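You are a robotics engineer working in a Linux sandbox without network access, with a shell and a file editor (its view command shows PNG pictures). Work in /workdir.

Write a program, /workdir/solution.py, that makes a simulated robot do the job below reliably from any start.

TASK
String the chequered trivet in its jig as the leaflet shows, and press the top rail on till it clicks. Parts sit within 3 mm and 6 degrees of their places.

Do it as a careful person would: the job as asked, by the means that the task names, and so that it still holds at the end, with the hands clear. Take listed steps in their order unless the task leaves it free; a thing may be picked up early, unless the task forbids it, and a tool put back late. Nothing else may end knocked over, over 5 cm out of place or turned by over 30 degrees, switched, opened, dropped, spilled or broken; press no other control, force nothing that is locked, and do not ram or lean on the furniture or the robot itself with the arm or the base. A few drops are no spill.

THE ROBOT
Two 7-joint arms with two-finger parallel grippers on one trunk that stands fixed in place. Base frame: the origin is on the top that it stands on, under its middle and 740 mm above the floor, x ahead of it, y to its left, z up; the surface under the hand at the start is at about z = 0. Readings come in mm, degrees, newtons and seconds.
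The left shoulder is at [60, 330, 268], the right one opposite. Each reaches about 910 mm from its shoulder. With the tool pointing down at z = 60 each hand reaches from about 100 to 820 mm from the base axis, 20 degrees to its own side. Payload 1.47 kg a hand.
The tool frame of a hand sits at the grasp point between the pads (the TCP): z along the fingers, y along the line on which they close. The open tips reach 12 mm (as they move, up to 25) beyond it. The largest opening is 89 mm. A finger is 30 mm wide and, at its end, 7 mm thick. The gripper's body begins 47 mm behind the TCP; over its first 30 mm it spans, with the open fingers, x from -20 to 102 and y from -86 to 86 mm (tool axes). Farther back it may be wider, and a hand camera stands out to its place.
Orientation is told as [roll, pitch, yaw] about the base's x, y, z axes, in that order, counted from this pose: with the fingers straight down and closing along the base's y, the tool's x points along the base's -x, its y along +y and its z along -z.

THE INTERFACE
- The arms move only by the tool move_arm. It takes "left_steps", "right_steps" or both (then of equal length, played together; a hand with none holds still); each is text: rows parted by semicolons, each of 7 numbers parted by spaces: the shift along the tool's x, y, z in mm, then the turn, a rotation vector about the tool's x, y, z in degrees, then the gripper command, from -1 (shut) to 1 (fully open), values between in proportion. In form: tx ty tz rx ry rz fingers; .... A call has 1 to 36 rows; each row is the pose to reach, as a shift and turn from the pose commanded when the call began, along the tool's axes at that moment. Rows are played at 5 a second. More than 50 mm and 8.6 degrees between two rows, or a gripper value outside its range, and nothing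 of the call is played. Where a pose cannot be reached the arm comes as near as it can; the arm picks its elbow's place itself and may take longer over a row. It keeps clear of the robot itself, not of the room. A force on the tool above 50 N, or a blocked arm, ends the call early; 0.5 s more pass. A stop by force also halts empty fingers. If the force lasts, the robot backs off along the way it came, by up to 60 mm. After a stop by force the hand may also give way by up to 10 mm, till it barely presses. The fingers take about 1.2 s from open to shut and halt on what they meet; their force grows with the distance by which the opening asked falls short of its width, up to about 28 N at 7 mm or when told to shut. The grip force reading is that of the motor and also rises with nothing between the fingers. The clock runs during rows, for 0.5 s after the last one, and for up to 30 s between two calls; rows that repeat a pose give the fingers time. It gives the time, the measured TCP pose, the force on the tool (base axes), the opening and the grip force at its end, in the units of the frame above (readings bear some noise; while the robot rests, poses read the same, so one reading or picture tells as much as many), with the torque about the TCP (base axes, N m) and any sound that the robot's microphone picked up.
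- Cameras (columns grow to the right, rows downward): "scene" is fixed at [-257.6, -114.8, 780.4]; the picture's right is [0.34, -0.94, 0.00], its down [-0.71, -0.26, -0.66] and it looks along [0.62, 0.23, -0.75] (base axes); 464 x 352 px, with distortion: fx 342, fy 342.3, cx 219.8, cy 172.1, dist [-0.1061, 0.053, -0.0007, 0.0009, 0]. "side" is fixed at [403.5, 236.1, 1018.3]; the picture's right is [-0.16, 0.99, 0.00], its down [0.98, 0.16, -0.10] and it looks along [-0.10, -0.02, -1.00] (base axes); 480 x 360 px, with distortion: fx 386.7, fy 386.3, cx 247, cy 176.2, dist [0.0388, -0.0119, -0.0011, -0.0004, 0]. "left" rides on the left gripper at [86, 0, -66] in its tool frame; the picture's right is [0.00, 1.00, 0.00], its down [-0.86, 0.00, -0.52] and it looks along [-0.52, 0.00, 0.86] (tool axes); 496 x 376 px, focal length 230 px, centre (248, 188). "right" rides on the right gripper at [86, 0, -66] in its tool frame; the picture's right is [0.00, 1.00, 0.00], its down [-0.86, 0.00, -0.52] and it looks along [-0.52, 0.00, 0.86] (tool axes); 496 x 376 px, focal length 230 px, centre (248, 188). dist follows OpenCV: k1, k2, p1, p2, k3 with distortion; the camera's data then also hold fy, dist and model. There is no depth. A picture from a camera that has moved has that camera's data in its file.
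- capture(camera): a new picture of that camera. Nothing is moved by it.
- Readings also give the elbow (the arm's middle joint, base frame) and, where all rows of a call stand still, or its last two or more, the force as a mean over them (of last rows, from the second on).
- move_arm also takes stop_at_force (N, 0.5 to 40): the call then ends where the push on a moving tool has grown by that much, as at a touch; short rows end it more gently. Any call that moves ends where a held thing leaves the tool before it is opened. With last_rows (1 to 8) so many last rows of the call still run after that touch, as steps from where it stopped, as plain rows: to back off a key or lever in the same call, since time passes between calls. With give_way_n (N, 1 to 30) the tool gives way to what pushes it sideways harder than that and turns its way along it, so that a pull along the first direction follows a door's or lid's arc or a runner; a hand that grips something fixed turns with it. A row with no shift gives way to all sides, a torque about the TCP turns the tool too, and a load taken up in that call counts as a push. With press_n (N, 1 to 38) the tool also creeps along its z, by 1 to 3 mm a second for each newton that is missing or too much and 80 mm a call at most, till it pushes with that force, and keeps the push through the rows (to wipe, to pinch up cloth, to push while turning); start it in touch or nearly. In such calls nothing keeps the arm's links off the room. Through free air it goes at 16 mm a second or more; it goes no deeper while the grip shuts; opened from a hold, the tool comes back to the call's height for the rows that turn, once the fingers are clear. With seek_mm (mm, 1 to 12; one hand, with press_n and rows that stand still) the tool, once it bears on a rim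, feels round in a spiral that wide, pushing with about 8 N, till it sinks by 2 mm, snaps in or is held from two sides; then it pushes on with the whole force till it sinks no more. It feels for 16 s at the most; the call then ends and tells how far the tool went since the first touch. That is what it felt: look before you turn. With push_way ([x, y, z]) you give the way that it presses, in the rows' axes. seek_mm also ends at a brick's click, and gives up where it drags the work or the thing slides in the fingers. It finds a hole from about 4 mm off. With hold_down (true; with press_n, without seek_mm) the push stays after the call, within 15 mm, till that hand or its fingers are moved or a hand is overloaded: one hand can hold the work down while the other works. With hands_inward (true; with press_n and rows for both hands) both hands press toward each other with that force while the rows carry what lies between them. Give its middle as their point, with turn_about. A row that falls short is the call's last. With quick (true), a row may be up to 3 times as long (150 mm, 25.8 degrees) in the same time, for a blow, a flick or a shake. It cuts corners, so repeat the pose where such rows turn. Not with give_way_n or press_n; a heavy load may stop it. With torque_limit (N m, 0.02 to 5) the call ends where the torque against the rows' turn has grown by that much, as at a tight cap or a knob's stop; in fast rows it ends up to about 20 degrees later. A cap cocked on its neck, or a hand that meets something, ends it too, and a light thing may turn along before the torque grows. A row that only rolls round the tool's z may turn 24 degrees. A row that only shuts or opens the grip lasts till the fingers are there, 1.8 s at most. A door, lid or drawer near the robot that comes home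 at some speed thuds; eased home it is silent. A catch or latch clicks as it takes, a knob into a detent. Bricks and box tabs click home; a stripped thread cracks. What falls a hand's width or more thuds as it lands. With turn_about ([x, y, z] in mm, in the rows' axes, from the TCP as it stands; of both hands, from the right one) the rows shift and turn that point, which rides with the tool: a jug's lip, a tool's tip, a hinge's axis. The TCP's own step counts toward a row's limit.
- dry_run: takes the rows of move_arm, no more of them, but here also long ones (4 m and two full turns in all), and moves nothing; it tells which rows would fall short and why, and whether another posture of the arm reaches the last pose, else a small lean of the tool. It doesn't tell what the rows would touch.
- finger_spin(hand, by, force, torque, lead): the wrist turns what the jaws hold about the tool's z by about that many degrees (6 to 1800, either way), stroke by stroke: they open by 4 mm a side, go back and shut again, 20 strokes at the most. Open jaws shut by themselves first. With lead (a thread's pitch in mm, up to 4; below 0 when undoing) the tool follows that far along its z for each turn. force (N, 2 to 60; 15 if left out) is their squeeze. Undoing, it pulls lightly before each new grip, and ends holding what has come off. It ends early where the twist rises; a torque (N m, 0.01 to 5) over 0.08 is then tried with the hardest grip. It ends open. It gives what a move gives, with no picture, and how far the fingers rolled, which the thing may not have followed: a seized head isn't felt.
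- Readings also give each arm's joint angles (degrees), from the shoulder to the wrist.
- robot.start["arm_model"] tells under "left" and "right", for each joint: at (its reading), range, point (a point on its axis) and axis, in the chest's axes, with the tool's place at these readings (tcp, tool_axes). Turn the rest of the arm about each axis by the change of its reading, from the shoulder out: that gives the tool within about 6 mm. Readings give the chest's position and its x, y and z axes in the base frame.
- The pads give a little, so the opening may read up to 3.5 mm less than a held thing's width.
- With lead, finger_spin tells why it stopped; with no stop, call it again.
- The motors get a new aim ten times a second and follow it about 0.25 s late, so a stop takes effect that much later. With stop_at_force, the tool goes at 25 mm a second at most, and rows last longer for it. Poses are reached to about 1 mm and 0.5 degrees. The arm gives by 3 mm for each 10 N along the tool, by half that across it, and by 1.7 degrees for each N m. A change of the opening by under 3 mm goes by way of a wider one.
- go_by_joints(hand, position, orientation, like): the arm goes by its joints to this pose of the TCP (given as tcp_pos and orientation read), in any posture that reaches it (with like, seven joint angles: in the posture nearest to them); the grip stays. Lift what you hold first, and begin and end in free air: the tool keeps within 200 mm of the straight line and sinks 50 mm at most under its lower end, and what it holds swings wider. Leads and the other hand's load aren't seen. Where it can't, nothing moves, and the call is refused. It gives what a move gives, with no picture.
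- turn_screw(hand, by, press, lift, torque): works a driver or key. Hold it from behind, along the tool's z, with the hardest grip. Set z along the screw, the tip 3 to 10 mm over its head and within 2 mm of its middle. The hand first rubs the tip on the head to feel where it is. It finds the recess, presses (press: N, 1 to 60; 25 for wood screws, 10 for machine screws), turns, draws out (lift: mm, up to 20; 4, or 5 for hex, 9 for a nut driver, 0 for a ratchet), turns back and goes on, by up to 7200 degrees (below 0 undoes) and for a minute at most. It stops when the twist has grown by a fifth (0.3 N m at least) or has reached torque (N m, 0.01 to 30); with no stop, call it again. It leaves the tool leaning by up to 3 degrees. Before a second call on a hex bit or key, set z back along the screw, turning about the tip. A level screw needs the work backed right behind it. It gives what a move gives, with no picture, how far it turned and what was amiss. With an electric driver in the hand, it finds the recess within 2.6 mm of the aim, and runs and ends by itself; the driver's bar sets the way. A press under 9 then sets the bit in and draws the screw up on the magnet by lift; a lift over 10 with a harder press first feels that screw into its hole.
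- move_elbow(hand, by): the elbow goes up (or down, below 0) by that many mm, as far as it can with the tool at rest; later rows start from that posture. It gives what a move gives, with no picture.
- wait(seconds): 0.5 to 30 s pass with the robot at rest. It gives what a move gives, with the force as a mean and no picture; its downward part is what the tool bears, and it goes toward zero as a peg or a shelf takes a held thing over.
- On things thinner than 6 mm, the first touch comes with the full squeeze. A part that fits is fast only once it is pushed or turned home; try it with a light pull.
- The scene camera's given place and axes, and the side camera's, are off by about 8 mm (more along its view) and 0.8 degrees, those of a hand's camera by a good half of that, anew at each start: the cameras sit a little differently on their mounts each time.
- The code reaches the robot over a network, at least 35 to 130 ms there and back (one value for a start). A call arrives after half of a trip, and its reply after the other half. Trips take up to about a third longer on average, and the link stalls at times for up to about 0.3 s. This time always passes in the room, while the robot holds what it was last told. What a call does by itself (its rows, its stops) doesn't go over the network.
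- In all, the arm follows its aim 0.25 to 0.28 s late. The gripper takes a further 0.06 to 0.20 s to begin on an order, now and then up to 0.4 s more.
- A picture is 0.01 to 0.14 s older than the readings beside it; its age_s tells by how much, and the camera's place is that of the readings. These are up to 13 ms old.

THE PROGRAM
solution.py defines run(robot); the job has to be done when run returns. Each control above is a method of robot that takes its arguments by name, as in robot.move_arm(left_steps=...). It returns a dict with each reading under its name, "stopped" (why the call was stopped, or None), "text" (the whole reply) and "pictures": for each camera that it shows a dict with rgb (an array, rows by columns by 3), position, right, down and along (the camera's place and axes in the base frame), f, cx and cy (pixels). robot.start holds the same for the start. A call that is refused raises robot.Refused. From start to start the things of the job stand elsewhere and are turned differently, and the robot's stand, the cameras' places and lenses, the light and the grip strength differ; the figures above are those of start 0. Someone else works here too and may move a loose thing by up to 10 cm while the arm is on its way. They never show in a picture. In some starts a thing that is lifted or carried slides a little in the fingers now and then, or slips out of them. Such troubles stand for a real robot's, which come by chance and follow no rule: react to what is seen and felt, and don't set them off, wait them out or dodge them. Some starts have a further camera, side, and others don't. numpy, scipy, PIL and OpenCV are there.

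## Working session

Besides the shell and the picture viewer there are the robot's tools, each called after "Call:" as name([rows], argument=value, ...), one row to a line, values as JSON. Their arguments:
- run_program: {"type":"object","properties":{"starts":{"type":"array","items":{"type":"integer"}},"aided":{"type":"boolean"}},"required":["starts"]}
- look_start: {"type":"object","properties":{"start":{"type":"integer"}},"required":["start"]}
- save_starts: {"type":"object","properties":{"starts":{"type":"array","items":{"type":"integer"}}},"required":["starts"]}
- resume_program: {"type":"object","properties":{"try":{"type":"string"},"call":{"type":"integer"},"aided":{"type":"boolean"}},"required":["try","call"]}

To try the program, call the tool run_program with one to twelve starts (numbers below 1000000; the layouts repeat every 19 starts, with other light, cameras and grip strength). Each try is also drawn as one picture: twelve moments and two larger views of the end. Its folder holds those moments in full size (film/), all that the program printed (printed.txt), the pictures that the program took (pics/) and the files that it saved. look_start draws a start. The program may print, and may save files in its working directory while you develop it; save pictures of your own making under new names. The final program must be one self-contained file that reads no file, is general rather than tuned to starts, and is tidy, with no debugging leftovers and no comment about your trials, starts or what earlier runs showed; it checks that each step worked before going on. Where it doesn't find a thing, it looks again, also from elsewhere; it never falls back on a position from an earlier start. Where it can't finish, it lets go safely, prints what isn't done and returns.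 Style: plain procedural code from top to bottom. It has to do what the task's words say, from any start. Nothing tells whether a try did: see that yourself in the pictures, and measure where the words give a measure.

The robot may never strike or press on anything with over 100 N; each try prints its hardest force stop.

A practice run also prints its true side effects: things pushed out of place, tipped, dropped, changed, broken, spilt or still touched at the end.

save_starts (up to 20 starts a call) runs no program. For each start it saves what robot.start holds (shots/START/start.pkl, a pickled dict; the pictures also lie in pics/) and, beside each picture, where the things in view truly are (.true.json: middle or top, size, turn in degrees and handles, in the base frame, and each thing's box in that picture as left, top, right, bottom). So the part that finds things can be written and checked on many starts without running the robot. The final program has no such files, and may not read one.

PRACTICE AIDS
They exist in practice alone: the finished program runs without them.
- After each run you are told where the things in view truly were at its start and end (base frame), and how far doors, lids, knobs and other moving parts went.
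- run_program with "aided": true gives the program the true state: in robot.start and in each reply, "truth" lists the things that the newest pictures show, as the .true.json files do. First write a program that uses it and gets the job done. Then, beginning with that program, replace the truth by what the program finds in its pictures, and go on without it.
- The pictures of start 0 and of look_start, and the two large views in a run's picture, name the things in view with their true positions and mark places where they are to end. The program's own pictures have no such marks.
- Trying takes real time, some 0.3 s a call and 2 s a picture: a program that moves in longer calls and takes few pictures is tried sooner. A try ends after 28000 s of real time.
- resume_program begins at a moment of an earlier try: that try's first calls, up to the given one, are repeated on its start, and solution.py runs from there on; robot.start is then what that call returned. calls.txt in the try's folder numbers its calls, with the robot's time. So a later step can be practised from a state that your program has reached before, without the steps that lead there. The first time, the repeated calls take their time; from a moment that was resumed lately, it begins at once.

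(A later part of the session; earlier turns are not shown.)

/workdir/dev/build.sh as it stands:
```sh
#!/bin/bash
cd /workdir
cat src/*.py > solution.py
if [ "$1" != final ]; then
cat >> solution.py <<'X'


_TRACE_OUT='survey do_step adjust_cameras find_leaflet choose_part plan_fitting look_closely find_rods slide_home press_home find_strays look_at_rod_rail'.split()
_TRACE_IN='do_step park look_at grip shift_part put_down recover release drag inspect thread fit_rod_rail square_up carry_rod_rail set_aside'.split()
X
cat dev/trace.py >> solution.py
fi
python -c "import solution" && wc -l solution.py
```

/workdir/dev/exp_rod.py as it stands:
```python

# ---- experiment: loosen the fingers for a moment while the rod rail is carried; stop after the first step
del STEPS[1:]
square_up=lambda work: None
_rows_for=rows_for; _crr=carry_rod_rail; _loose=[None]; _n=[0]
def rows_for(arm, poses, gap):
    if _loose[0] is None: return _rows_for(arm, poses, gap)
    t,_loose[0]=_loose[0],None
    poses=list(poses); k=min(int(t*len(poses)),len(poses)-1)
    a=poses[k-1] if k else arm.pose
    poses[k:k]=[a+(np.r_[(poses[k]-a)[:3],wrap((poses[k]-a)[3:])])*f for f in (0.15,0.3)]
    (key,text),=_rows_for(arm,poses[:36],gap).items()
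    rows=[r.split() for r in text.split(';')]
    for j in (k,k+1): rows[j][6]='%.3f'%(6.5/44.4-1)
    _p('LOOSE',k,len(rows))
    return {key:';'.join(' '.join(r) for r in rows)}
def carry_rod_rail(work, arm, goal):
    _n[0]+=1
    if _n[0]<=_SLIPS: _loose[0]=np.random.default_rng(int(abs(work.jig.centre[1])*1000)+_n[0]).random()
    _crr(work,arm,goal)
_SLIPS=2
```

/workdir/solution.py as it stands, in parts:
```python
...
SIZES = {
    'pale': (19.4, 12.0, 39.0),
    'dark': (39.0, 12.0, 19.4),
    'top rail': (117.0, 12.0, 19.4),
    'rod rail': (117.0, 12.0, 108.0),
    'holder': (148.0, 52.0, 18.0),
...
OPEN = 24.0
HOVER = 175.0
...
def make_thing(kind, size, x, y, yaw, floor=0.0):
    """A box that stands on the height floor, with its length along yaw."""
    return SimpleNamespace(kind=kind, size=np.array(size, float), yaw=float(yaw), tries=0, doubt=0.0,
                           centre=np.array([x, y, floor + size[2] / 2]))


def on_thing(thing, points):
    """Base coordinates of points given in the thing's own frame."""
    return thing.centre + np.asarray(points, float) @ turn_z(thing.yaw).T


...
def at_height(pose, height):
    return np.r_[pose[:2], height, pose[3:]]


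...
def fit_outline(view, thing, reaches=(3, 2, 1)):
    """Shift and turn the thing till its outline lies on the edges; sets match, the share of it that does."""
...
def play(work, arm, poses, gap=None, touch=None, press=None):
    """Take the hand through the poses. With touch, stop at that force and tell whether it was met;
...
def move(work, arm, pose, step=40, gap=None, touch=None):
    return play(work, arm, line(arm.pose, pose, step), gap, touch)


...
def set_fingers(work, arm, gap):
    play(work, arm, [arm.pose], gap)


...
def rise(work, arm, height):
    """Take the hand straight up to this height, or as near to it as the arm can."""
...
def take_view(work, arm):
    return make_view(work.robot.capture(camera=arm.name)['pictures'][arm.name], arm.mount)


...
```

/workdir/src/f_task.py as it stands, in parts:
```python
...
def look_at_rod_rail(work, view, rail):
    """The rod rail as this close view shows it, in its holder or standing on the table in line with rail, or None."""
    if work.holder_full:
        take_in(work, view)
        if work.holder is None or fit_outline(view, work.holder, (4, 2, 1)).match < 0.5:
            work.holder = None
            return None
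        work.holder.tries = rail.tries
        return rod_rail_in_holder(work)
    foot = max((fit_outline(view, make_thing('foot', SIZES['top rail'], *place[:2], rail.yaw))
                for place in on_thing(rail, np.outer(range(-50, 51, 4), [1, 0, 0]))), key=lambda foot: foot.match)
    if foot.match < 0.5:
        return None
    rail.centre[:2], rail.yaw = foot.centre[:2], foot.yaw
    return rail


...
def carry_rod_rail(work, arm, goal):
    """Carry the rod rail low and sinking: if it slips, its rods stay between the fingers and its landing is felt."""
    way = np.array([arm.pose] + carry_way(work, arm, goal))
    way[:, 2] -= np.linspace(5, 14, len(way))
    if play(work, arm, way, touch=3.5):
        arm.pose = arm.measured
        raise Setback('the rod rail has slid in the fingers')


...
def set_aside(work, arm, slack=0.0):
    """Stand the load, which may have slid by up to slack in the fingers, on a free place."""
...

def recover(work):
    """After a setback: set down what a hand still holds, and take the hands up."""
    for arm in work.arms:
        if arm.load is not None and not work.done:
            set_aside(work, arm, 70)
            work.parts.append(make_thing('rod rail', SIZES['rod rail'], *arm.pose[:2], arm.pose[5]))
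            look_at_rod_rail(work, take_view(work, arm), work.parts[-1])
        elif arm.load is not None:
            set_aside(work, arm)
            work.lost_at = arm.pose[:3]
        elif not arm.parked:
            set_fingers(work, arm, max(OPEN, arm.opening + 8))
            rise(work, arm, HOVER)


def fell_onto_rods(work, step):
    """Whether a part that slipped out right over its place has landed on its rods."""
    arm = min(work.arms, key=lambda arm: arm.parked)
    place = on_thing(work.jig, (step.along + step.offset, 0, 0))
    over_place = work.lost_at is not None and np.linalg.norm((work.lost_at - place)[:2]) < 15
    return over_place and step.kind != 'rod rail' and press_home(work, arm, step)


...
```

Call:
run_program(starts=[203,200,194,197,202,199], aided=true)

```text
start 203: the program ran to its end; ended at 355 s after 245 calls; force stops 0; side effects: none; picture: runs/025_start203/film.png
truly, at the start (base frame, mm): rod rail middle [419.0, 248.0, 72.0], turned -97.0 degrees; large pale block middle [417.0, 45.0, 19.0], turned -121.0 degrees; large dark block middle [292.0, -280.0, 10.0], turned 32.0 degrees; large pale block middle [268.0, 141.0, 19.0], turned 20.0 degrees; large dark block middle [432.0, -111.0, 10.0], turned 56.0 degrees; large pale block middle [432.0, 394.0, 19.0], turned -78.0 degrees; large dark block middle [340.0, -76.0, 10.0], turned -24.0 degrees; large pale block middle [222.0, 240.0, 19.0], turned -45.0 degrees; large dark block middle [376.0, -18.0, 10.0], turned -118.0 degrees; large pale block middle [198.0, 292.0, 19.0], turned -140.0 degrees; large dark block middle [331.0, -186.0, 10.0], turned 94.0 degrees; large pale block middle [161.0, 52.0, 19.0], turned -84.0 degrees; large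 dark block middle [507.0, -276.0, 10.0], turned 6.0 degrees; top rail middle [168.0, -221.0, 10.0], turned 44.0 degrees; trivet leaflet middle [569.0, -10.0, 133.0], turned -90.0 degrees; rail holder middle [419.0, 248.0, 13.0], turned -97.0 degrees
truly, at the end (base frame, mm): rod rail middle [326.0, 275.0, 54.0], turned -107.0 degrees; large pale block middle [417.0, 45.0, 19.0], turned -121.0 degrees; large dark block middle [292.0, -280.0, 10.0], turned 32.0 degrees; large pale block middle [268.0, 141.0, 19.0], turned 20.0 degrees; large dark block middle [432.0, -111.0, 10.0], turned 56.0 degrees; large pale block middle [432.0, 394.0, 19.0], turned -78.0 degrees; large dark block middle [340.0, -76.0, 10.0], turned -24.0 degrees; large pale block middle [222.0, 240.0, 19.0], turned -45.0 degrees; large dark block middle [376.0, -18.0, 10.0], turned -118.0 degrees; large pale block middle [198.0, 292.0, 19.0], turned -140.0 degrees; large dark block middle [331.0, -186.0, 10.0], turned 94.0 degrees; large pale block middle [161.0, 52.0, 19.0], turned -84.0 degrees; large dark block middle [507.0, -276.0, 10.0], turned 6.0 degrees; top rail middle [168.0, -221.0, 10.0], turned 44.0 degrees; axle middle [410.0, -785.0, 69.0], turned -90.0 degrees; axle middle [410.0, -830.0, 69.0], turned -90.0 degrees
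Trying again, as the rod rail has slid in the fingers.
Trying again, as the rod rail has slid in the fingers.
Trying again, as the rod rail has slid in the fingers.
Trying again, as the part slipped out of the fingers.
Not done: no rod rail part that can be picked up was found. 0 of 1 parts are fitted.

start 200: the program ran to its end; ended at 169 s after 109 calls; force stops 0; side effects: none; picture: runs/025_start200/film.png
truly, at the start (base frame, mm): rod rail middle [435.0, 220.0, 72.0], turned -81.0 degrees; large pale block middle [433.0, 44.0, 19.0], turned -167.0 degrees; large dark block middle [478.0, -46.0, 10.0], turned 72.0 degrees; large pale block middle [257.0, 259.0, 19.0], turned -102.0 degrees; large dark block middle [159.0, -22.0, 10.0], turned 179.0 degrees; large pale block middle [433.0, 472.0, 19.0], turned 127.0 degrees; large dark block middle [170.0, -181.0, 10.0], turned 152.0 degrees; large pale block middle [411.0, 108.0, 19.0], turned -61.0 degrees; large dark block middle [197.0, 23.0, 10.0], turned 80.0 degrees; large pale block middle [192.0, 84.0, 19.0], turned -71.0 degrees; large dark block middle [259.0, -65.0, 10.0], turned -128.0 degrees; large pale block middle [236.0, 1.0, 19.0], turned -72.0 degrees; large dark block middle [337.0, -201.0, 10.0], turned -173.0 degrees; top rail middle [255.0, -318.0, 10.0], turned 144.0 degrees; rail holder middle [435.0, 220.0, 13.0], turned -81.0 degrees; trivet leaflet middle [606.0, 11.0, 133.0], turned -89.0 degrees
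truly, at the end (base frame, mm): rod rail middle [330.0, 40.0, 68.0], turned 90.0 degrees; large pale block middle [433.0, 44.0, 19.0], turned -167.0 degrees; large dark block middle [478.0, -46.0, 10.0], turned 72.0 degrees; large pale block middle [257.0, 259.0, 19.0], turned -102.0 degrees; large dark block middle [159.0, -22.0, 10.0], turned 179.0 degrees; large pale block middle [433.0, 472.0, 19.0], turned 127.0 degrees; large dark block middle [170.0, -181.0, 10.0], turned 152.0 degrees; large pale block middle [391.0, 90.0, 6.0], turned -60.0 degrees; large dark block middle [197.0, 23.0, 10.0], turned 80.0 degrees; large pale block middle [192.0, 84.0, 19.0], turned -71.0 degrees; large dark block middle [259.0, -65.0, 10.0], turned -128.0 degrees; large pale block middle [236.0, 1.0, 19.0], turned -72.0 degrees; large dark block middle [337.0, -201.0, 10.0], turned -173.0 degrees; top rail middle [255.0, -318.0, 10.0], turned 144.0 degrees; axle holder middle [460.0, -780.0, 18.0], turned -90.0 degrees
Trying again, as the rod rail has slid in the fingers.
Trying again, as the rod rail has slid in the fingers.
The trivet is strung and the top rail has clicked.

start 194: the program ran to its end; ended at 171 s after 115 calls; force stops 0; side effects: none; picture: runs/025_start194/film.png
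truly, at the start (base frame, mm): rod rail middle [329.0, 171.0, 72.0], turned -112.0 degrees; large pale block middle [119.0, -76.0, 19.0], turned -114.0 degrees; large dark block middle [379.0, -259.0, 10.0], turned -65.0 degrees; large pale block middle [394.0, -74.0, 19.0], turned -38.0 degrees; large dark block middle [215.0, -97.0, 10.0], turned -153.0 degrees; large pale block middle [215.0, 75.0, 19.0], turned -162.0 degrees; large dark block middle [318.0, -244.0, 10.0], turned -175.0 degrees; large pale block middle [242.0, 150.0, 19.0], turned -103.0 degrees; large dark block middle [486.0, -323.0, 10.0], turned -42.0 degrees; large pale block middle [355.0, -71.0, 19.0], turned -164.0 degrees; large dark block middle [362.0, -342.0, 10.0], turned -84.0 degrees; large pale block middle [276.0, 313.0, 19.0], turned 67.0 degrees; large dark block middle [405.0, 9.0, 10.0], turned -17.0 degrees; top rail middle [328.0, -443.0, 10.0], turned -79.0 degrees; trivet leaflet middle [572.0, -22.0, 133.0], turned -91.0 degrees; rail holder middle [329.0, 171.0, 13.0], turned -112.0 degrees
truly, at the end (base frame, mm): rod rail middle [280.0, -60.0, 68.0], turned -90.0 degrees; large pale block middle [119.0, -76.0, 19.0], turned -114.0 degrees; large dark block middle [379.0, -259.0, 10.0], turned -65.0 degrees; large pale block middle [394.0, -74.0, 19.0], turned -38.0 degrees; large dark block middle [187.0, -111.0, 10.0], turned -161.0 degrees; large pale block middle [215.0, 75.0, 19.0], turned -162.0 degrees; large dark block middle [318.0, -244.0, 10.0], turned -175.0 degrees; large pale block middle [242.0, 150.0, 19.0], turned -103.0 degrees; large dark block middle [486.0, -323.0, 10.0], turned -42.0 degrees; large pale block middle [355.0, -71.0, 19.0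], turned -164.0 degrees; large dark block middle [362.0, -342.0, 10.0], turned -84.0 degrees; large pale block middle [276.0, 313.0, 19.0], turned 67.0 degrees; large dark block middle [405.0, 9.0, 10.0], turned -17.0 degrees; top rail middle [328.0, -443.0, 10.0], turned -79.0 degrees; axle middle [410.0, -835.0, 69.0], turned -90.0 degrees; axle middle [410.0, -880.0, 69.0], turned -90.0 degrees
Trying again, as the rod rail has slid in the fingers.
Trying again, as the rod rail has slid in the fingers.
The trivet is strung and the top rail has clicked.

start 197: the program ran to its end; ended at 192 s after 125 calls; force stops 0; side effects: none; picture: runs/025_start197/film.png
truly, at the start (base frame, mm): rod rail middle [400.0, 210.0, 72.0], turned -90.0 degrees; large pale block middle [222.0, 166.0, 19.0], turned 177.0 degrees; large dark block middle [182.0, -289.0, 10.0], turned -40.0 degrees; large pale block middle [202.0, -20.0, 19.0], turned -97.0 degrees; large dark block middle [274.0, -285.0, 10.0], turned 81.0 degrees; large pale block middle [344.0, 279.0, 19.0], turned 88.0 degrees; large dark block middle [211.0, -196.0, 10.0], turned 10.0 degrees; large pale block middle [392.0, 32.0, 19.0], turned 85.0 degrees; large dark block middle [191.0, 95.0, 10.0], turned -156.0 degrees; large pale block middle [362.0, 82.0, 19.0], turned 154.0 degrees; large dark block middle [307.0, 165.0, 10.0], turned -173.0 degrees; large pale block middle [105.0, 199.0, 19.0], turned 72.0 degrees; large dark block middle [44.0, -179.0, 10.0], turned 72.0 degrees; top rail middle [338.0, -365.0, 10.0], turned -175.0 degrees; trivet leaflet middle [545.0, 57.0, 133.0], turned -88.0 degrees; rail holder middle [400.0, 210.0, 13.0], turned -90.0 degrees
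truly, at the end (base frame, mm): rod rail middle [280.0, -10.0, 68.0], turned 90.0 degrees; large pale block middle [222.0, 166.0, 19.0], turned 177.0 degrees; large dark block middle [182.0, -289.0, 10.0], turned -40.0 degrees; large pale block middle [202.0, -20.0, 19.0], turned -97.0 degrees; large dark block middle [274.0, -285.0, 10.0], turned 81.0 degrees; large pale block middle [344.0, 279.0, 19.0], turned 88.0 degrees; large dark block middle [211.0, -196.0, 10.0], turned 10.0 degrees; large pale block middle [392.0, 32.0, 19.0], turned 86.0 degrees; large dark block middle [191.0, 95.0, 10.0], turned -156.0 degrees; large pale block middle [368.0, 51.0, 6.0], turned -161.0 degrees; large dark block middle [307.0, 165.0, 10.0], turned -173.0 degrees; large pale block middle [105.0, 199.0, 19.0], turned 72.0 degrees; large dark block middle [44.0, -179.0, 10.0], turned 72.0 degrees; top rail middle [338.0, -365.0, 10.0], turned -175.0 degrees; axle holder middle [410.0, -830.0, 18.0], turned -90.0 degrees
Trying again, as the rod rail has slid in the fingers.
Trying again, as the rod rail has slid in the fingers.
The trivet is strung and the top rail has clicked.

start 202: the program ran to its end; ended at 185 s after 112 calls; force stops 0; side effects: none; picture: runs/025_start202/film.png
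truly, at the start (base frame, mm): rod rail middle [324.0, 574.0, 72.0], turned -105.0 degrees; large pale block middle [234.0, 458.0, 19.0], turned -87.0 degrees; large dark block middle [396.0, 155.0, 10.0], turned -51.0 degrees; large pale block middle [209.0, 326.0, 19.0], turned -9.0 degrees; large dark block middle [173.0, 282.0, 10.0], turned 126.0 degrees; large pale block middle [407.0, 342.0, 19.0], turned -93.0 degrees; large dark block middle [86.0, 146.0, 10.0], turned 14.0 degrees; large pale block middle [405.0, 468.0, 19.0], turned -169.0 degrees; large dark block middle [476.0, 160.0, 10.0], turned 159.0 degrees; large pale block middle [136.0, 616.0, 19.0], turned -74.0 degrees; large dark block middle [475.0, 389.0, 10.0], turned -150.0 degrees; large pale block middle [417.0, 632.0, 19.0], turned 10.0 degrees; large dark block middle [429.0, 233.0, 10.0], turned 120.0 degrees; top rail middle [276.0, 177.0, 10.0], turned -77.0 degrees; rail holder middle [324.0, 574.0, 13.0], turned -105.0 degrees; trivet leaflet middle [619.0, 340.0, 133.0], turned -90.0 degrees
truly, at the end (base frame, mm): rod rail middle [330.0, 340.0, 68.0], turned -90.0 degrees; large pale block middle [234.0, 458.0, 19.0], turned -87.0 degrees; large dark block middle [396.0, 155.0, 10.0], turned -51.0 degrees; large pale block middle [209.0, 326.0, 19.0], turned -9.0 degrees; large dark block middle [173.0, 282.0, 10.0], turned 126.0 degrees; large pale block middle [407.0, 342.0, 19.0], turned -93.0 degrees; large dark block middle [86.0, 146.0, 10.0], turned 14.0 degrees; large pale block middle [405.0, 468.0, 19.0], turned -169.0 degrees; large dark block middle [476.0, 160.0, 10.0], turned 159.0 degrees; large pale block middle [136.0, 616.0, 19.0], turned -74.0 degrees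; large dark block middle [475.0, 389.0, 10.0], turned -150.0 degrees; large pale block middle [417.0, 632.0, 19.0], turned 10.0 degrees; large dark block middle [429.0, 233.0, 10.0], turned 120.0 degrees; top rail middle [276.0, 177.0, 10.0], turned -77.0 degrees; axle middle [460.0, -435.0, 69.0], turned -90.0 degrees; axle middle [460.0, -480.0, 69.0], turned -90.0 degrees
Trying again, as the rod rail has slid in the fingers.
Trying again, as the rod rail has slid in the fingers.
The trivet is strung and the top rail has clicked.

start 199: the program ran to its end; ended at 155 s after 110 calls; force stops 0; side effects: none; picture: runs/025_start199/film.png
truly, at the start (base frame, mm): rod rail middle [333.0, 140.0, 72.0], turned -106.0 degrees; large pale block middle [57.0, 60.0, 19.0], turned -58.0 degrees; large dark block middle [428.0, -123.0, 10.0], turned 12.0 degrees; large pale block middle [176.0, 58.0, 19.0], turned -14.0 degrees; large dark block middle [170.0, -267.0, 10.0], turned 172.0 degrees; large pale block middle [149.0, -34.0, 19.0], turned -19.0 degrees; large dark block middle [407.0, -25.0, 10.0], turned 101.0 degrees; large pale block middle [217.0, 210.0, 19.0], turned -66.0 degrees; large dark block middle [154.0, -189.0, 10.0], turned 164.0 degrees; large pale block middle [180.0, 18.0, 19.0], turned -59.0 degrees; large dark block middle [218.0, -378.0, 10.0], turned 49.0 degrees; large pale block middle [254.0, 145.0, 19.0], turned -72.0 degrees; large dark block middle [315.0, -434.0, 10.0], turned -145.0 degrees; top rail middle [373.0, -229.0, 10.0], turned 103.0 degrees; trivet leaflet middle [569.0, -60.0, 133.0], turned -90.0 degrees; rail holder middle [333.0, 140.0, 13.0], turned -106.0 degrees
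truly, at the end (base frame, mm): rod rail middle [280.0, -60.0, 68.0], turned -90.0 degrees; large pale block middle [57.0, 60.0, 19.0], turned -58.0 degrees; large dark block middle [428.0, -123.0, 10.0], turned 12.0 degrees; large pale block middle [176.0, 58.0, 19.0], turned -14.0 degrees; large dark block middle [170.0, -267.0, 10.0], turned 172.0 degrees; large pale block middle [149.0, -34.0, 19.0], turned -19.0 degrees; large dark block middle [407.0, -25.0, 10.0], turned 101.0 degrees; large pale block middle [217.0, 210.0, 19.0], turned -66.0 degrees; large dark block middle [154.0, -189.0, 10.0], turned 164.0 degrees; large pale block middle [180.0, 18.0, 19.0], turned -59.0 degrees; large dark block middle [218.0, -378.0, 10.0], turned 49.0 degrees; large pale block middle [254.0, 145.0, 19.0], turned -72.0 degrees; large dark block middle [315.0, -434.0, 10.0], turned -145.0 degrees; top rail middle [373.0, -229.0, 10.0], turned 103.0 degrees; axle middle [410.0, -835.0, 69.0], turned -90.0 degrees; axle middle [410.0, -880.0, 69.0], turned -90.0 degrees
Trying again, as the rod rail has slid in the fingers.
Trying again, as the rod rail has slid in the fingers.
The trivet is strung and the top rail has clicked.
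```

```bash
cd /workdir; awk '/>> do_step/{n++} n>=1' runs/025_start203/out.txt | grep -v ' dry ' | cut -c1-175 | sed 's/ J \[[^]]*\]//' | head -92
```

```text
55 >> do_step <rod rail 0.0 14.0>
55 << choose_part rod rail = <rod rail [419.5 248.0 72.0] y83 h108 m0.00 d0 t0>
55 >> park right
68   #44 mv r 8 [333.2, -245.9, 253.0] [0.0, 9.9, 88.5] F [0.2, -0.4, -0.5] gap 24.0   
70   #45 mv r 8 [425.8, -540.6, 331.7] [-0.1, -0.1, 60.1] F [0.0, 0.1, 0.4] gap 24.0   
70 << plan_fitting <rod rail [419.5 248.0 72.0] y83 h108 m0.00 d0 t0> <rod rail 0.0 14.0> = <plan left yaw 263 gap 24.0>
73   #48 mv l 8 [419.6, 248.5, 174.8] [-0.2, 0.1, -96.7] F [0.3, 0.6, 0.6] gap 24.2   
73   #49 capture {'camera': 'left'}
73 << look_at_rod_rail . <rod rail [419.5 248.0 72.0] y83 h108 m0.00 d0 t1> = <rod rail [418.2 248.1 72.0] y83 h108 m0.00 d0 t1>
73 << look_closely . <rod rail [419.5 248.0 72.0] y83 h108 m0.00 d0 t1> = <rod rail [418.2 248.1 72.0] y83 h108 m0.00 d0 t1>
73 >> grip left <rod rail [418.2 248.1 72.0] y83 h108 m0.00 d0 t1> [418.2 248.1 83.0 0.0 0.0 263.4] 24.00 3
75   #50 mv l 1 [418.2, 248.0, 174.8] [-0.2, 0.1, -96.7] F [-0.8, -0.6, 0.1] gap 24.2   
76   #51 mv l 1 [417.6, 249.3, 166.4] [-0.2, 0.1, -96.7] F [-0.3, -0.5, -0.1] gap 24.2   
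76   #52 mv l 1 [419.0, 247.3, 166.6] [-0.2, 0.1, -96.7] F [-0.8, 0.4, 0.0] gap 24.2   
76   #53 capture {'camera': 'left'}
80   #54 mv l 17 [418.7, 248.1, 82.8] [0.2, -0.2, -96.7] F [-0.4, -0.2, 0.5] gap 24.2 8  
82   #55 mv l 1 [418.7, 248.0, 82.7] [0.3, -0.2, -96.7] F [-0.5, -0.2, -0.3] gap 2.8   
84   #56 mv l 4 [418.2, 248.8, 126.5] [0.3, -0.2, -96.7] F [0.2, 0.4, -0.5] gap 2.8   
84 >> carry_rod_rail left [280.2 -9.6 127.0 0.0 0.0 89.8]
84 LOOSE 12 28
88   #57 mv l 28 [381.1, 177.2, 120.4] [0.1, 0.3, -144.8] F [0.4, 0.5, 3.9] gap 2.8 3.5 TOUCH 
88 !! carry_rod_rail Setback('the rod rail has slid in the fingers')
88 >> recover
88 >> set_aside left 70
90   #59 mv l 4 [381.3, 178.7, 188.4] [0.1, 0.3, -145.3] F [0.5, 0.3, 0.3] gap 2.8   
90 >> put_down left [318.6 250.3 135.5 0.0 0.3 252.9] 70
92   #61 mv l 6 [320.7, 251.4, 196.7] [0.1, -0.1, -107.4] F [0.6, 0.3, 0.0] gap 2.8   
92   #62 mv l 2 [320.6, 251.5, 149.3] [0.1, -0.1, -107.6] F [-0.4, 0.1, 0.7] gap 2.8   
93   #63 mv l 1 [319.2, 250.9, 150.4] [-0.2, 0.4, -107.1] F [-0.2, -0.3, -0.8] gap 2.8   
98   #64 mv l 22 [319.1, 251.5, 106.9] [-0.2, 0.4, -107.1] F [-0.1, 0.3, -0.8] gap 2.8 4  
101   #65 mv l 22 [319.2, 250.6, 94.9] [-0.2, 0.4, -107.1] F [-0.2, -0.4, -0.8] gap 2.8 4 TOUCH 
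101 >> release left 13
102   #66 mv l 1 [319.3, 250.6, 94.9] [-0.2, 0.4, -107.1] F [0.6, 0.2, 0.5] gap 12.8   
103   #67 mv l 4 [318.8, 250.8, 176.2] [-0.1, 0.4, -107.1] F [-0.7, -0.8, 0.0] gap 12.8   
103   #68 capture {'camera': 'left'}
103 << look_at_rod_rail . <rod rail [318.9 251.1 54.0] y253 h108 m0.00 d0 t0> = <rod rail [318.9 251.1 54.0] y253 h108 m0.00 d0 t0>
103 << choose_part rod rail = <rod rail [318.9 251.1 54.0] y253 h108 m0.00 d0 t0>
103 << plan_fitting <rod rail [318.9 251.1 54.0] y253 h108 m0.00 d0 t0> <rod rail 0.0 14.0> = <plan left yaw 253 gap 24.0>
104   #71 mv l 1 [319.0, 250.4, 176.0] [0.1, -0.1, -107.1] F [0.2, -0.1, 0.2] gap 23.9   
104   #72 capture {'camera': 'left'}
104 << look_at_rod_rail . <rod rail [318.8 251.2 54.0] y253 h108 m0.00 d0 t1> = <rod rail [318.8 251.2 54.0] y253 h108 m0.00 d0 t1>
104 << look_closely . <rod rail [318.8 251.2 54.0] y253 h108 m0.00 d0 t1> = <rod rail [318.8 251.2 54.0] y253 h108 m0.00 d0 t1>
104 >> grip left <rod rail [318.8 251.2 54.0] y253 h108 m0.00 d0 t1> [318.8 251.2 65.0 0.0 0.0 252.7] 24.00 3
106   #73 mv l 1 [318.8, 251.5, 175.8] [0.1, -0.1, -107.1] F [0.1, 1.0, -0.9] gap 23.9   
106   #74 mv l 1 [317.6, 252.6, 148.9] [-0.1, -0.1, -107.1] F [-0.1, 0.0, -1.2] gap 23.9   
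107   #75 mv l 1 [319.0, 251.3, 149.0] [0.0, -0.1, -107.1] F [0.3, -0.2, -0.3] gap 23.9   
107   #76 capture {'camera': 'left'}
111   #77 mv l 17 [319.6, 251.1, 64.7] [0.0, -0.1, -107.1] F [0.9, -0.3, 0.2] gap 23.9 8  
113   #78 mv l 1 [319.5, 251.0, 64.6] [0.0, -0.1, -107.6] F [0.1, 0.3, 0.6] gap 2.7   
114   #79 mv l 5 [320.4, 250.3, 126.6] [0.0, -0.1, -107.6] F [0.4, -0.1, -0.9] gap 2.7   
114 >> carry_rod_rail left [280.2 -9.6 127.0 0.0 0.0 89.8]
114 LOOSE 2 27
118   #80 mv l 27 [313.2, 203.9, 121.5] [-0.1, 0.3, -138.9] F [-0.5, 0.5, -0.8] gap 2.7 3.5 TOUCH 
118 !! carry_rod_rail Setback('the rod rail has slid in the fingers')
118 >> recover
118 >> set_aside left 70
119   #82 mv l 4 [313.9, 203.8, 190.7] [0.0, 0.4, -138.8] F [0.1, -0.2, -1.2] gap 2.7   
119 >> put_down left [318.6 250.4 135.3 0.0 0.3 252.9] 70
121   #84 mv l 5 [318.5, 251.0, 197.3] [0.2, 0.7, -107.0] F [-0.1, -0.1, 0.0] gap 2.7   
122   #85 mv l 2 [317.8, 250.1, 150.7] [0.2, 0.7, -107.2] F [1.2, 0.7, 0.1] gap 2.7   
126   #86 mv l 22 [319.1, 250.3, 121.3] [0.2, 0.7, -107.1] F [0.1, 0.0, 0.4] gap 2.7 4 TOUCH 
126 >> release left 13
127   #87 mv l 1 [317.9, 250.3, 121.4] [0.4, 0.2, -107.1] F [0.1, 0.1, 0.6] gap 12.8   
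128   #88 mv l 3 [317.5, 250.7, 176.3] [0.5, 0.3, -107.1] F [-0.5, -0.3, 0.3] gap 12.8   
128   #89 capture {'camera': 'left'}
128 << look_at_rod_rail . <rod rail [325.7 275.7 54.0] y253 h108 m0.00 d0 t0> = <rod rail [325.7 275.7 54.0] y253 h108 m0.00 d0 t0>
128 << choose_part rod rail = <rod rail [325.7 275.7 54.0] y253 h108 m0.00 d0 t0>
128 << plan_fitting <rod rail [325.7 275.7 54.0] y253 h108 m0.00 d0 t0> <rod rail 0.0 14.0> = <plan left yaw 253 gap 24.0>
130   #92 mv l 1 [323.8, 276.4, 175.6] [0.0, 0.0, -107.2] F [0.3, 0.1, -0.1] gap 24.2   
130   #93 capture {'camera': 'left'}
130 << look_at_rod_rail . <rod rail [325.8 275.5 54.0] y253 h108 m0.00 d0 t1> = <rod rail [325.8 275.5 54.0] y253 h108 m0.00 d0 t1>
130 << look_closely . <rod rail [325.8 275.5 54.0] y253 h108 m0.00 d0 t1> = <rod rail [325.8 275.5 54.0] y253 h108 m0.00 d0 t1>
130 >> grip left <rod rail [325.8 275.5 54.0] y253 h108 m0.00 d0 t1> [325.8 275.5 65.0 0.0 0.0 252.9] 24.00 3
131   #94 mv l 1 [324.1, 275.1, 174.8] [0.0, 0.1, -107.2] F [0.3, -1.0, 0.2] gap 24.2   
132   #95 mv l 1 [324.2, 275.1, 148.0] [-0.2, 0.0, -107.2] F [0.2, 0.3, 0.2] gap 24.2   
132   #96 mv l 1 [325.9, 275.2, 148.7] [0.0, 0.0, -107.2] F [0.3, -0.1, 0.3] gap 24.2   
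132   #97 capture {'camera': 'left'}
137   #98 mv l 17 [327.0, 275.8, 65.2] [0.0, 0.1, -106.7] F [-0.8, 0.2, -0.6] gap 24.2 8  
138   #99 mv l 1 [326.9, 276.1, 65.0] [0.0, 0.0, -106.7] F [-0.9, -0.1, 0.1] gap 2.7   
140   #100 mv l 5 [325.6, 276.8, 126.9] [0.0, 0.1, -106.7] F [0.0, 0.0, 0.5] gap 4.4   
140 >> carry_rod_rail left [280.2 -9.6 127.0 0.0 0.0 89.8]
141   #101 mv l 25 [326.7, 276.3, 127.9] [0.3, 0.1, -106.7] F [-0.3, -0.2, 2.3] gap 2.3 3.5 TOUCH 
141 !! carry_rod_rail Setback('the rod rail has slid in the fingers')
141 >> recover
141 >> set_aside left 70
142   #103 mv l 4 [327.7, 276.6, 147.5] [0.5, 0.1, -106.7] F [0.7, -0.2, 0.4] gap 0.0  STOP stopped in row 3 (left hand): the held thing left t
142 !! set_aside Setback('the part slipped out of the fingers')
142 !! recover Setback('the part slipped out of the fingers')
142 >> recover
144   #104 mv l 1 [327.2, 276.7, 146.7] [0.4, 0.1, -106.7] F [0.4, -0.2, -0.5] gap 24.0   
145   #106 mv l 2 [326.0, 276.3, 173.5] [0.4, 0.1, -106.7] F [0.2, -0.1, 0.2] gap 24.0   
145 >> inspect [327.7 276.6 147.5] 300 (<jig [280.2 -9.6 7.0] y90 h14 m0.00 d0 t0>)
```

```bash
cd /workdir && for s in 200 194 197 202 199; do echo == $s; grep -A1 -E 'LOOSE' runs/025_start$s/out.txt | grep -v '^--' | cut -c1-150 | sed 's/ J \[[^]]*\]//'; grep 'look_at_rod_rail' runs/025_start$s/out.txt | sed 's/.*= //' | tr '\n' ' '; echo; done
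```

```text
== 200
75 LOOSE 12 31
81   #52 mv l 31 [373.9, 117.4, 117.5] [0.0, -0.3, 169.2] F [0.5, 0.1, 1.0] gap 2.6 3.5 TOUCH 
107 LOOSE 5 15
111   #74 mv l 15 [343.3, -66.0, 122.3] [0.3, 0.4, 135.6] F [0.7, -0.1, 1.4] gap 2.6 3.5 TOUCH 
<rod rail [435.0 220.1 72.0] y99 h108 m0.00 d0 t1> <rod rail [353.4 -135.3 54.0] y168 h108 m0.00 d0 t0> <rod rail [353.0 -135.1 54.0] y168 h108 m0.00 d0 t1> <rod rail [361.7 -141.2 54.0] y176 h108 m0.00 d0 t0> <rod rail [361.1 -140.9 54.0] y175 h108 m0.00 d0 t1> 
== 194
80 LOOSE 3 9
85   #54 mv r 9 [305.7, 61.8, 120.3] [0.2, 0.1, -100.2] F [0.2, 0.3, 1.7] gap 2.9 3.5 TOUCH 
110 LOOSE 4 8
116   #77 mv r 8 [251.8, -46.6, 117.3] [-0.1, 0.1, -83.7] F [-1.7, 0.1, 3.0] gap 4.2 3.5 TOUCH 
<rod rail [328.9 171.0 72.0] y68 h108 m0.00 d0 t1> <rod rail [165.4 -5.4 54.0] y298 h108 m0.00 d0 t0> <rod rail [165.4 -5.3 54.0] y298 h108 m0.00 d0 t1> <rod rail [156.2 13.6 54.0] y287 h108 m0.00 d0 t0> <rod rail [155.8 13.2 54.0] y287 h108 m0.00 d0 t1> 
== 197
89 LOOSE 14 29
96   #59 mv l 29 [334.1, 89.7, 116.0] [-0.4, -0.2, 169.7] F [0.5, 2.4, 0.7] gap 3.4 3.5 TOUCH 
122 LOOSE 3 14
126   #82 mv l 14 [291.5, -114.0, 121.6] [0.6, 0.6, 131.3] F [-0.1, -0.4, 2.4] gap 3.3 3.5 TOUCH 
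<rod rail [400.5 209.7 72.0] y90 h108 m0.00 d0 t1> <rod rail [300.4 -180.2 54.0] y162 h108 m0.00 d0 t0> <rod rail [300.6 -180.2 54.0] y162 h108 m0.00 d0 t1> <rod rail [364.4 -202.5 54.0] y162 h108 m0.00 d0 t0> <rod rail [364.0 -202.1 54.0] y162 h108 m0.00 d0 t1> 
== 202
83 LOOSE 1 9
86   #54 mv l 9 [325.0, 527.7, 120.9] [0.0, -0.1, -100.1] F [0.2, -0.4, 0.7] gap 2.5 3.5 TOUCH 
110 LOOSE 2 12
117   #75 mv l 12 [254.5, 528.5, 118.9] [-0.1, 0.3, -73.3] F [0.1, -0.8, -0.4] gap 3.1 3.5 TOUCH 
<rod rail [323.8 573.6 72.0] y75 h108 m0.00 d0 t1> <rod rail [204.4 654.9 54.0] y289 h108 m0.00 d0 t0> <rod rail [204.4 655.0 54.0] y289 h108 m0.00 d0 t1> <rod rail [201.2 665.1 54.0] y289 h108 m0.00 d0 t0> <rod rail [201.4 665.0 54.0] y289 h108 m0.00 d0 t1> 
== 199
77 LOOSE 0 8
79   #52 mv r 8 [329.3, 127.4, 121.7] [-0.1, -0.1, -104.8] F [-1.3, -1.1, 1.1] gap 2.7 3.5 TOUCH 
102 LOOSE 2 6
105   #74 mv r 6 [305.4, -51.5, 118.6] [1.2, 0.0, -90.2] F [2.5, 0.1, 0.6] gap 4.0 3.5 TOUCH 
<rod rail [333.0 140.3 72.0] y74 h108 m0.00 d0 t1> <rod rail [360.7 -35.7 54.0] y269 h108 m0.00 d0 t0> <rod rail [360.8 -35.6 54.0] y269 h108 m0.00 d0 t1> <rod rail [360.7 -36.7 54.0] y269 h108 m0.00 d0 t0> <rod rail [360.6 -36.6 54.0] y269 h108 m0.00 d0 t1> 
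```

```bash
cd /workdir && python - <<'E'
def sub(p,a,b):
    s=open(p).read(); assert s.count(a)==1,(p,a,s.count(a)); open(p,'w').write(s.replace(a,b))
F='src/f_task.py'
sub(F,'''    foot = max((fit_outline(view, make_thing('foot', SIZES['top rail'], *place[:2], rail.yaw))
                for place in on_thing(rail, np.outer(range(-50, 51, 4), [1, 0, 0]))), key=lambda foot: foot.match)
''','''    places = on_thing(rail, list(product(range(-48, 49, 4), range(-10, 11, 5), [0])))
    feet = [fit_outline(view, make_thing('foot', SIZES['top rail'], *place[:2], rail.yaw)) for place in places]
    foot = max(feet, key=lambda foot: foot.match)
''')
sub(F,"in its holder or standing on the table in line with rail, or None.","in its holder or standing on the table near rail, or None.")
sub(F,'''    if play(work, arm, way, touch=3.5):
''','''    if move(work, arm, at_height(arm.pose, arm.pose[2] - 30), 3, touch=3.5) or play(work, arm, way, touch=3.5):
''')
s=open(F).read()
old=s[s.index('def recover(work):'):s.index('def fell_onto_rods(')]
new='''def recover(work):
    """After a setback: set down what a hand still holds, and take the hands up."""
    for arm in work.arms:
        if arm.load is not None:
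            set_aside(work, arm, 0 if work.done else 70)
            work.lost_at = arm.pose[:3]
        elif not arm.parked:
            set_fingers(work, arm, max(OPEN, arm.opening + 8))
            rise(work, arm, HOVER)
        if not (arm.parked or work.done or work.holder_full or any(part.kind == 'rod rail' for part in work.parts)):
            below = make_thing('rod rail', SIZES['rod rail'], *arm.pose[:2], arm.pose[5])
            if look_at_rod_rail(work, take_view(work, arm), below):
                work.parts.append(below)


'''
sub(F,old,new)
E
awk 'length>120{print FILENAME": "FNR": "length}' src/*.py
python - <<'E'
p='/workdir/dev/exp_rod.py'; s=open(p).read()
s=s.replace("if _loose[0] is None: return","if _loose[0] is None or np.ptp(np.array(poses)[:,:2],axis=0).max()<3: return")
open(p,'w').write(s)
E
dev/build.sh && cat dev/exp_rod.py >> solution.py && python -c "import solution"
```

```text
1478 solution.py
```

Call:
run_program(starts=[203,190,191,192,193], aided=true)

```text
start 203: the program ran to its end; ended at 204 s after 126 calls; force stops 0; side effects: none; picture: runs/026_start203/film.png
truly, at the start (base frame, mm): rod rail middle [419.0, 248.0, 72.0], turned -97.0 degrees; large pale block middle [417.0, 45.0, 19.0], turned -121.0 degrees; large dark block middle [292.0, -280.0, 10.0], turned 32.0 degrees; large pale block middle [268.0, 141.0, 19.0], turned 20.0 degrees; large dark block middle [432.0, -111.0, 10.0], turned 56.0 degrees; large pale block middle [432.0, 394.0, 19.0], turned -78.0 degrees; large dark block middle [340.0, -76.0, 10.0], turned -24.0 degrees; large pale block middle [222.0, 240.0, 19.0], turned -45.0 degrees; large dark block middle [376.0, -18.0, 10.0], turned -118.0 degrees; large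 pale block middle [198.0, 292.0, 19.0], turned -140.0 degrees; large dark block middle [331.0, -186.0, 10.0], turned 94.0 degrees; large pale block middle [161.0, 52.0, 19.0], turned -84.0 degrees; large dark block middle [507.0, -276.0, 10.0], turned 6.0 degrees; top rail middle [168.0, -221.0, 10.0], turned 44.0 degrees; trivet leaflet middle [569.0, -10.0, 133.0], turned -90.0 degrees; rail holder middle [419.0, 248.0, 13.0], turned -97.0 degrees
truly, at the end (base frame, mm): rod rail middle [280.0, -10.0, 68.0], turned 90.0 degrees; large pale block middle [417.0, 45.0, 19.0], turned -121.0 degrees; large dark block middle [292.0, -280.0, 10.0], turned 32.0 degrees; large pale block middle [268.0, 141.0, 19.0], turned 20.0 degrees; large dark block middle [432.0, -111.0, 10.0], turned 56.0 degrees; large pale block middle [432.0, 394.0, 19.0], turned -78.0 degrees; large dark block middle [340.0, -76.0, 10.0], turned -24.0 degrees; large pale block middle [222.0, 240.0, 19.0], turned -45.0 degrees; large dark block middle [376.0, -18.0, 10.0], turned -118.0 degrees; large pale block middle [198.0, 292.0, 19.0], turned -140.0 degrees; large dark block middle [331.0, -186.0, 10.0], turned 94.0 degrees; large pale block middle [161.0, 52.0, 19.0], turned -84.0 degrees; large dark block middle [507.0, -276.0, 10.0], turned 6.0 degrees; top rail middle [168.0, -221.0, 10.0], turned 44.0 degrees; axle middle [410.0, -785.0, 69.0], turned -90.0 degrees; axle middle [410.0, -830.0, 69.0], turned -90.0 degrees
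Trying again, as the rod rail has slid in the fingers.
Trying again, as the rod rail has slid in the fingers.
The trivet is strung and the top rail has clicked.

start 190: the program ran to its end; ended at 190 s after 119 calls; force stops 0; side effects: none; picture: runs/026_start190/film.png
truly, at the start (base frame, mm): rod rail middle [523.0, 174.0, 72.0], turned -153.0 degrees; large pale block middle [454.0, 321.0, 19.0], turned -6.0 degrees; large dark block middle [356.0, -28.0, 10.0], turned -130.0 degrees; large pale block middle [389.0, 95.0, 19.0], turned -141.0 degrees; large dark block middle [233.0, -36.0, 10.0], turned 100.0 degrees; large pale block middle [447.0, 224.0, 19.0], turned 42.0 degrees; large dark block middle [328.0, -114.0, 10.0], turned 151.0 degrees; large pale block middle [250.0, 159.0, 19.0], turned 19.0 degrees; large dark block middle [120.0, -119.0, 10.0], turned -163.0 degrees; large pale block middle [350.0, 367.0, 19.0], turned 83.0 degrees; large dark block middle [326.0, 256.0, 10.0], turned -87.0 degrees; large pale block middle [612.0, 308.0, 19.0], turned 83.0 degrees; large dark block middle [255.0, 26.0, 10.0], turned 153.0 degrees; top rail middle [-2.0, 129.0, 10.0], turned 38.0 degrees; trivet leaflet middle [595.0, 14.0, 133.0], turned -134.0 degrees; rail holder middle [523.0, 174.0, 13.0], turned -153.0 degrees
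truly, at the end (base frame, mm): rod rail middle [333.0, 149.0, 68.0], turned -135.0 degrees; large pale block middle [454.0, 321.0, 19.0], turned -6.0 degrees; large dark block middle [356.0, -28.0, 10.0], turned -130.0 degrees; large pale block middle [389.0, 95.0, 19.0], turned -141.0 degrees; large dark block middle [233.0, -36.0, 10.0], turned 100.0 degrees; large pale block middle [436.0, 212.0, 19.0], turned 60.0 degrees; large dark block middle [328.0, -114.0, 10.0], turned 151.0 degrees; large pale block middle [250.0, 159.0, 19.0], turned 19.0 degrees; large dark block middle [120.0, -119.0, 10.0], turned -163.0 degrees; large pale block middle [350.0, 367.0, 19.0], turned 83.0 degrees; large dark block middle [326.0, 256.0, 10.0], turned -87.0 degrees; large pale block middle [612.0, 308.0, 19.0], turned 83.0 degrees; large dark block middle [255.0, 26.0, 10.0], turned 153.0 degrees; top rail middle [-2.0, 129.0, 10.0], turned 38.0 degrees; trivet leaflet middle [595.0, 14.0, 133.0], turned -134.0 degrees
Trying again, as the rod rail has slid in the fingers.
Trying again, as the rod rail has slid in the fingers.
The trivet is strung and the top rail has clicked.

start 191: the program ran to its end; ended at 219 s after 151 calls; force stops 0; side effects: none; picture: runs/026_start191/film.png
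truly, at the start (base frame, mm): rod rail middle [416.0, 228.0, 72.0], turned -79.0 degrees; large pale block middle [157.0, 79.0, 19.0], turned 72.0 degrees; large dark block middle [258.0, -64.0, 10.0], turned -67.0 degrees; large pale block middle [253.0, -11.0, 19.0], turned -161.0 degrees; large dark block middle [156.0, -284.0, 10.0], turned 36.0 degrees; large pale block middle [347.0, 148.0, 19.0], turned -67.0 degrees; large dark block middle [390.0, -152.0, 10.0], turned 168.0 degrees; large pale block middle [195.0, 113.0, 19.0], turned -8.0 degrees; large dark block middle [429.0, -15.0, 10.0], turned -15.0 degrees; large pale block middle [180.0, 12.0, 19.0], turned -72.0 degrees; large dark block middle [135.0, -80.0, 10.0], turned 5.0 degrees; large pale block middle [262.0, 86.0, 19.0], turned -172.0 degrees; large dark block middle [411.0, -209.0, 10.0], turned -60.0 degrees; top rail middle [427.0, -378.0, 10.0], turned 71.0 degrees; rail holder middle [416.0, 228.0, 13.0], turned -79.0 degrees; trivet leaflet middle [592.0, -34.0, 133.0], turned -90.0 degrees
truly, at the end (base frame, mm): rod rail middle [330.0, -10.0, 68.0], turned -90.0 degrees; large pale block middle [157.0, 79.0, 19.0], turned 72.0 degrees; large dark block middle [258.0, -64.0, 10.0], turned -67.0 degrees; large pale block middle [253.0, -11.0, 19.0], turned -161.0 degrees; large dark block middle [156.0, -284.0, 10.0], turned 36.0 degrees; large pale block middle [347.0, 148.0, 19.0], turned -67.0 degrees; large dark block middle [390.0, -152.0, 10.0], turned 168.0 degrees; large pale block middle [195.0, 113.0, 19.0], turned -8.0 degrees; large dark block middle [429.0, -15.0, 10.0], turned -15.0 degrees; large pale block middle [180.0, 12.0, 19.0], turned -72.0 degrees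; large dark block middle [135.0, -80.0, 10.0], turned 5.0 degrees; large pale block middle [262.0, 86.0, 19.0], turned -172.0 degrees; large dark block middle [411.0, -209.0, 10.0], turned -60.0 degrees; top rail middle [427.0, -378.0, 10.0], turned 71.0 degrees; axle middle [460.0, -785.0, 69.0], turned -90.0 degrees; axle middle [460.0, -830.0, 69.0], turned -90.0 degrees
Trying again, as the rod rail has slid in the fingers.
Trying again, as the rod rail has slid in the fingers.
Trying again, as the rod rail has slid in the fingers.
The trivet is strung and the top rail has clicked.

start 192: the program ran to its end; ended at 205 s after 126 calls; force stops 0; side effects: none; picture: runs/026_start192/film.png
truly, at the start (base frame, mm): rod rail middle [431.0, 191.0, 72.0], turned -88.0 degrees; large pale block middle [445.0, -56.0, 19.0], turned 54.0 degrees; large dark block middle [455.0, -168.0, 10.0], turned 132.0 degrees; large pale block middle [109.0, 180.0, 19.0], turned -101.0 degrees; large dark block middle [441.0, -111.0, 10.0], turned -105.0 degrees; large pale block middle [364.0, 106.0, 19.0], turned -63.0 degrees; large dark block middle [487.0, -251.0, 10.0], turned 50.0 degrees; large pale block middle [433.0, 307.0, 19.0], turned 108.0 degrees; large dark block middle [177.0, -92.0, 10.0], turned -89.0 degrees; large pale block middle [332.0, 174.0, 19.0], turned 156.0 degrees; large dark block middle [334.0, -215.0, 10.0], turned -68.0 degrees; large pale block middle [427.0, 85.0, 19.0], turned -15.0 degrees; large dark block middle [234.0, -267.0, 10.0], turned 86.0 degrees; top rail middle [411.0, -327.0, 10.0], turned -93.0 degrees; rail holder middle [431.0, 191.0, 13.0], turned -88.0 degrees; trivet leaflet middle [608.0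, 2.0, 133.0], turned -92.0 degrees
truly, at the end (base frame, mm): rod rail middle [330.0, -10.0, 68.0], turned 90.0 degrees; large pale block middle [445.0, -56.0, 19.0], turned 54.0 degrees; large dark block middle [455.0, -168.0, 10.0], turned 132.0 degrees; large pale block middle [109.0, 180.0, 19.0], turned -101.0 degrees; large dark block middle [441.0, -111.0, 10.0], turned -105.0 degrees; large pale block middle [364.0, 106.0, 19.0], turned -63.0 degrees; large dark block middle [487.0, -251.0, 10.0], turned 50.0 degrees; large pale block middle [433.0, 307.0, 19.0], turned 108.0 degrees; large dark block middle [177.0, -92.0, 10.0], turned -89.0 degrees; large pale block middle [332.0, 174.0, 19.0], turned 156.0 degrees; large dark block middle [334.0, -215.0, 10.0], turned -68.0 degrees; large pale block middle [427.0, 85.0, 19.0], turned -15.0 degrees; large dark block middle [234.0, -267.0, 10.0], turned 86.0 degrees; top rail middle [411.0, -327.0, 10.0], turned -93.0 degrees; axle middle [460.0, -785.0, 69.0], turned -90.0 degrees; axle middle [460.0, -830.0, 69.0], turned -90.0 degrees
Trying again, as the rod rail has slid in the fingers.
Trying again, as the rod rail has slid in the fingers.
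The trivet is strung and the top rail has clicked.

start 193: the program ran to its end; ended at 276 s after 165 calls; force stops 0; side effects: none; picture: runs/026_start193/film.png
truly, at the start (base frame, mm): rod rail middle [398.0, 356.0, 72.0], turned -103.0 degrees; large pale block middle [206.0, 160.0, 19.0], turned -18.0 degrees; large dark block middle [199.0, -64.0, 10.0], turned 70.0 degrees; large pale block middle [268.0, 235.0, 19.0], turned -8.0 degrees; large dark block middle [444.0, 174.0, 10.0], turned 66.0 degrees; large pale block middle [414.0, 229.0, 19.0], turned -24.0 degrees; large dark block middle [242.0, 75.0, 10.0], turned -66.0 degrees; large pale block middle [343.0, 201.0, 19.0], turned -102.0 degrees; large dark block middle [135.0, 15.0, 10.0], turned 2.0 degrees; large pale block middle [423.0, 19.0, 19.0], turned 168.0 degrees; large dark block middle [208.0, -301.0, 10.0], turned -99.0 degrees; large pale block middle [398.0, 107.0, 19.0], turned 55.0 degrees; large dark block middle [466.0, 72.0, 10.0], turned 129.0 degrees; top rail middle [375.0, -250.0, 10.0], turned 8.0 degrees; rail holder middle [398.0, 356.0, 13.0], turned -103.0 degrees; trivet leaflet middle [620.0, 86.0, 133.0], turned -89.0 degrees
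truly, at the end (base frame, mm): rod rail middle [330.0, 90.0, 68.0], turned -90.0 degrees; large pale block middle [206.0, 160.0, 19.0], turned -18.0 degrees; large dark block middle [199.0, -64.0, 10.0], turned 70.0 degrees; large pale block middle [268.0, 235.0, 19.0], turned -8.0 degrees; large dark block middle [444.0, 174.0, 10.0], turned 66.0 degrees; large pale block middle [414.0, 229.0, 19.0], turned -24.0 degrees; large dark block middle [242.0, 75.0, 10.0], turned -66.0 degrees; large pale block middle [343.0, 201.0, 19.0], turned -102.0 degrees; large dark block middle [135.0, 15.0, 10.0], turned 2.0 degrees; large pale block middle [423.0, 19.0, 19.0], turned 168.0 degrees; large dark block middle [208.0, -301.0, 10.0], turned -99.0 degrees; large pale block middle [398.0, 107.0, 19.0], turned 55.0 degrees; large dark block middle [466.0, 72.0, 10.0], turned 129.0 degrees; top rail middle [375.0, -250.0, 10.0], turned 8.0 degrees; axle middle [460.0, -685.0, 69.0], turned -90.0 degrees; axle holder middle [460.0, -730.0, 18.0], turned -90.0 degrees
Trying again, as the rod rail has slid in the fingers.
Trying again, as the rod rail does not go into the slot.
The trivet is strung and the top rail has clicked.
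```

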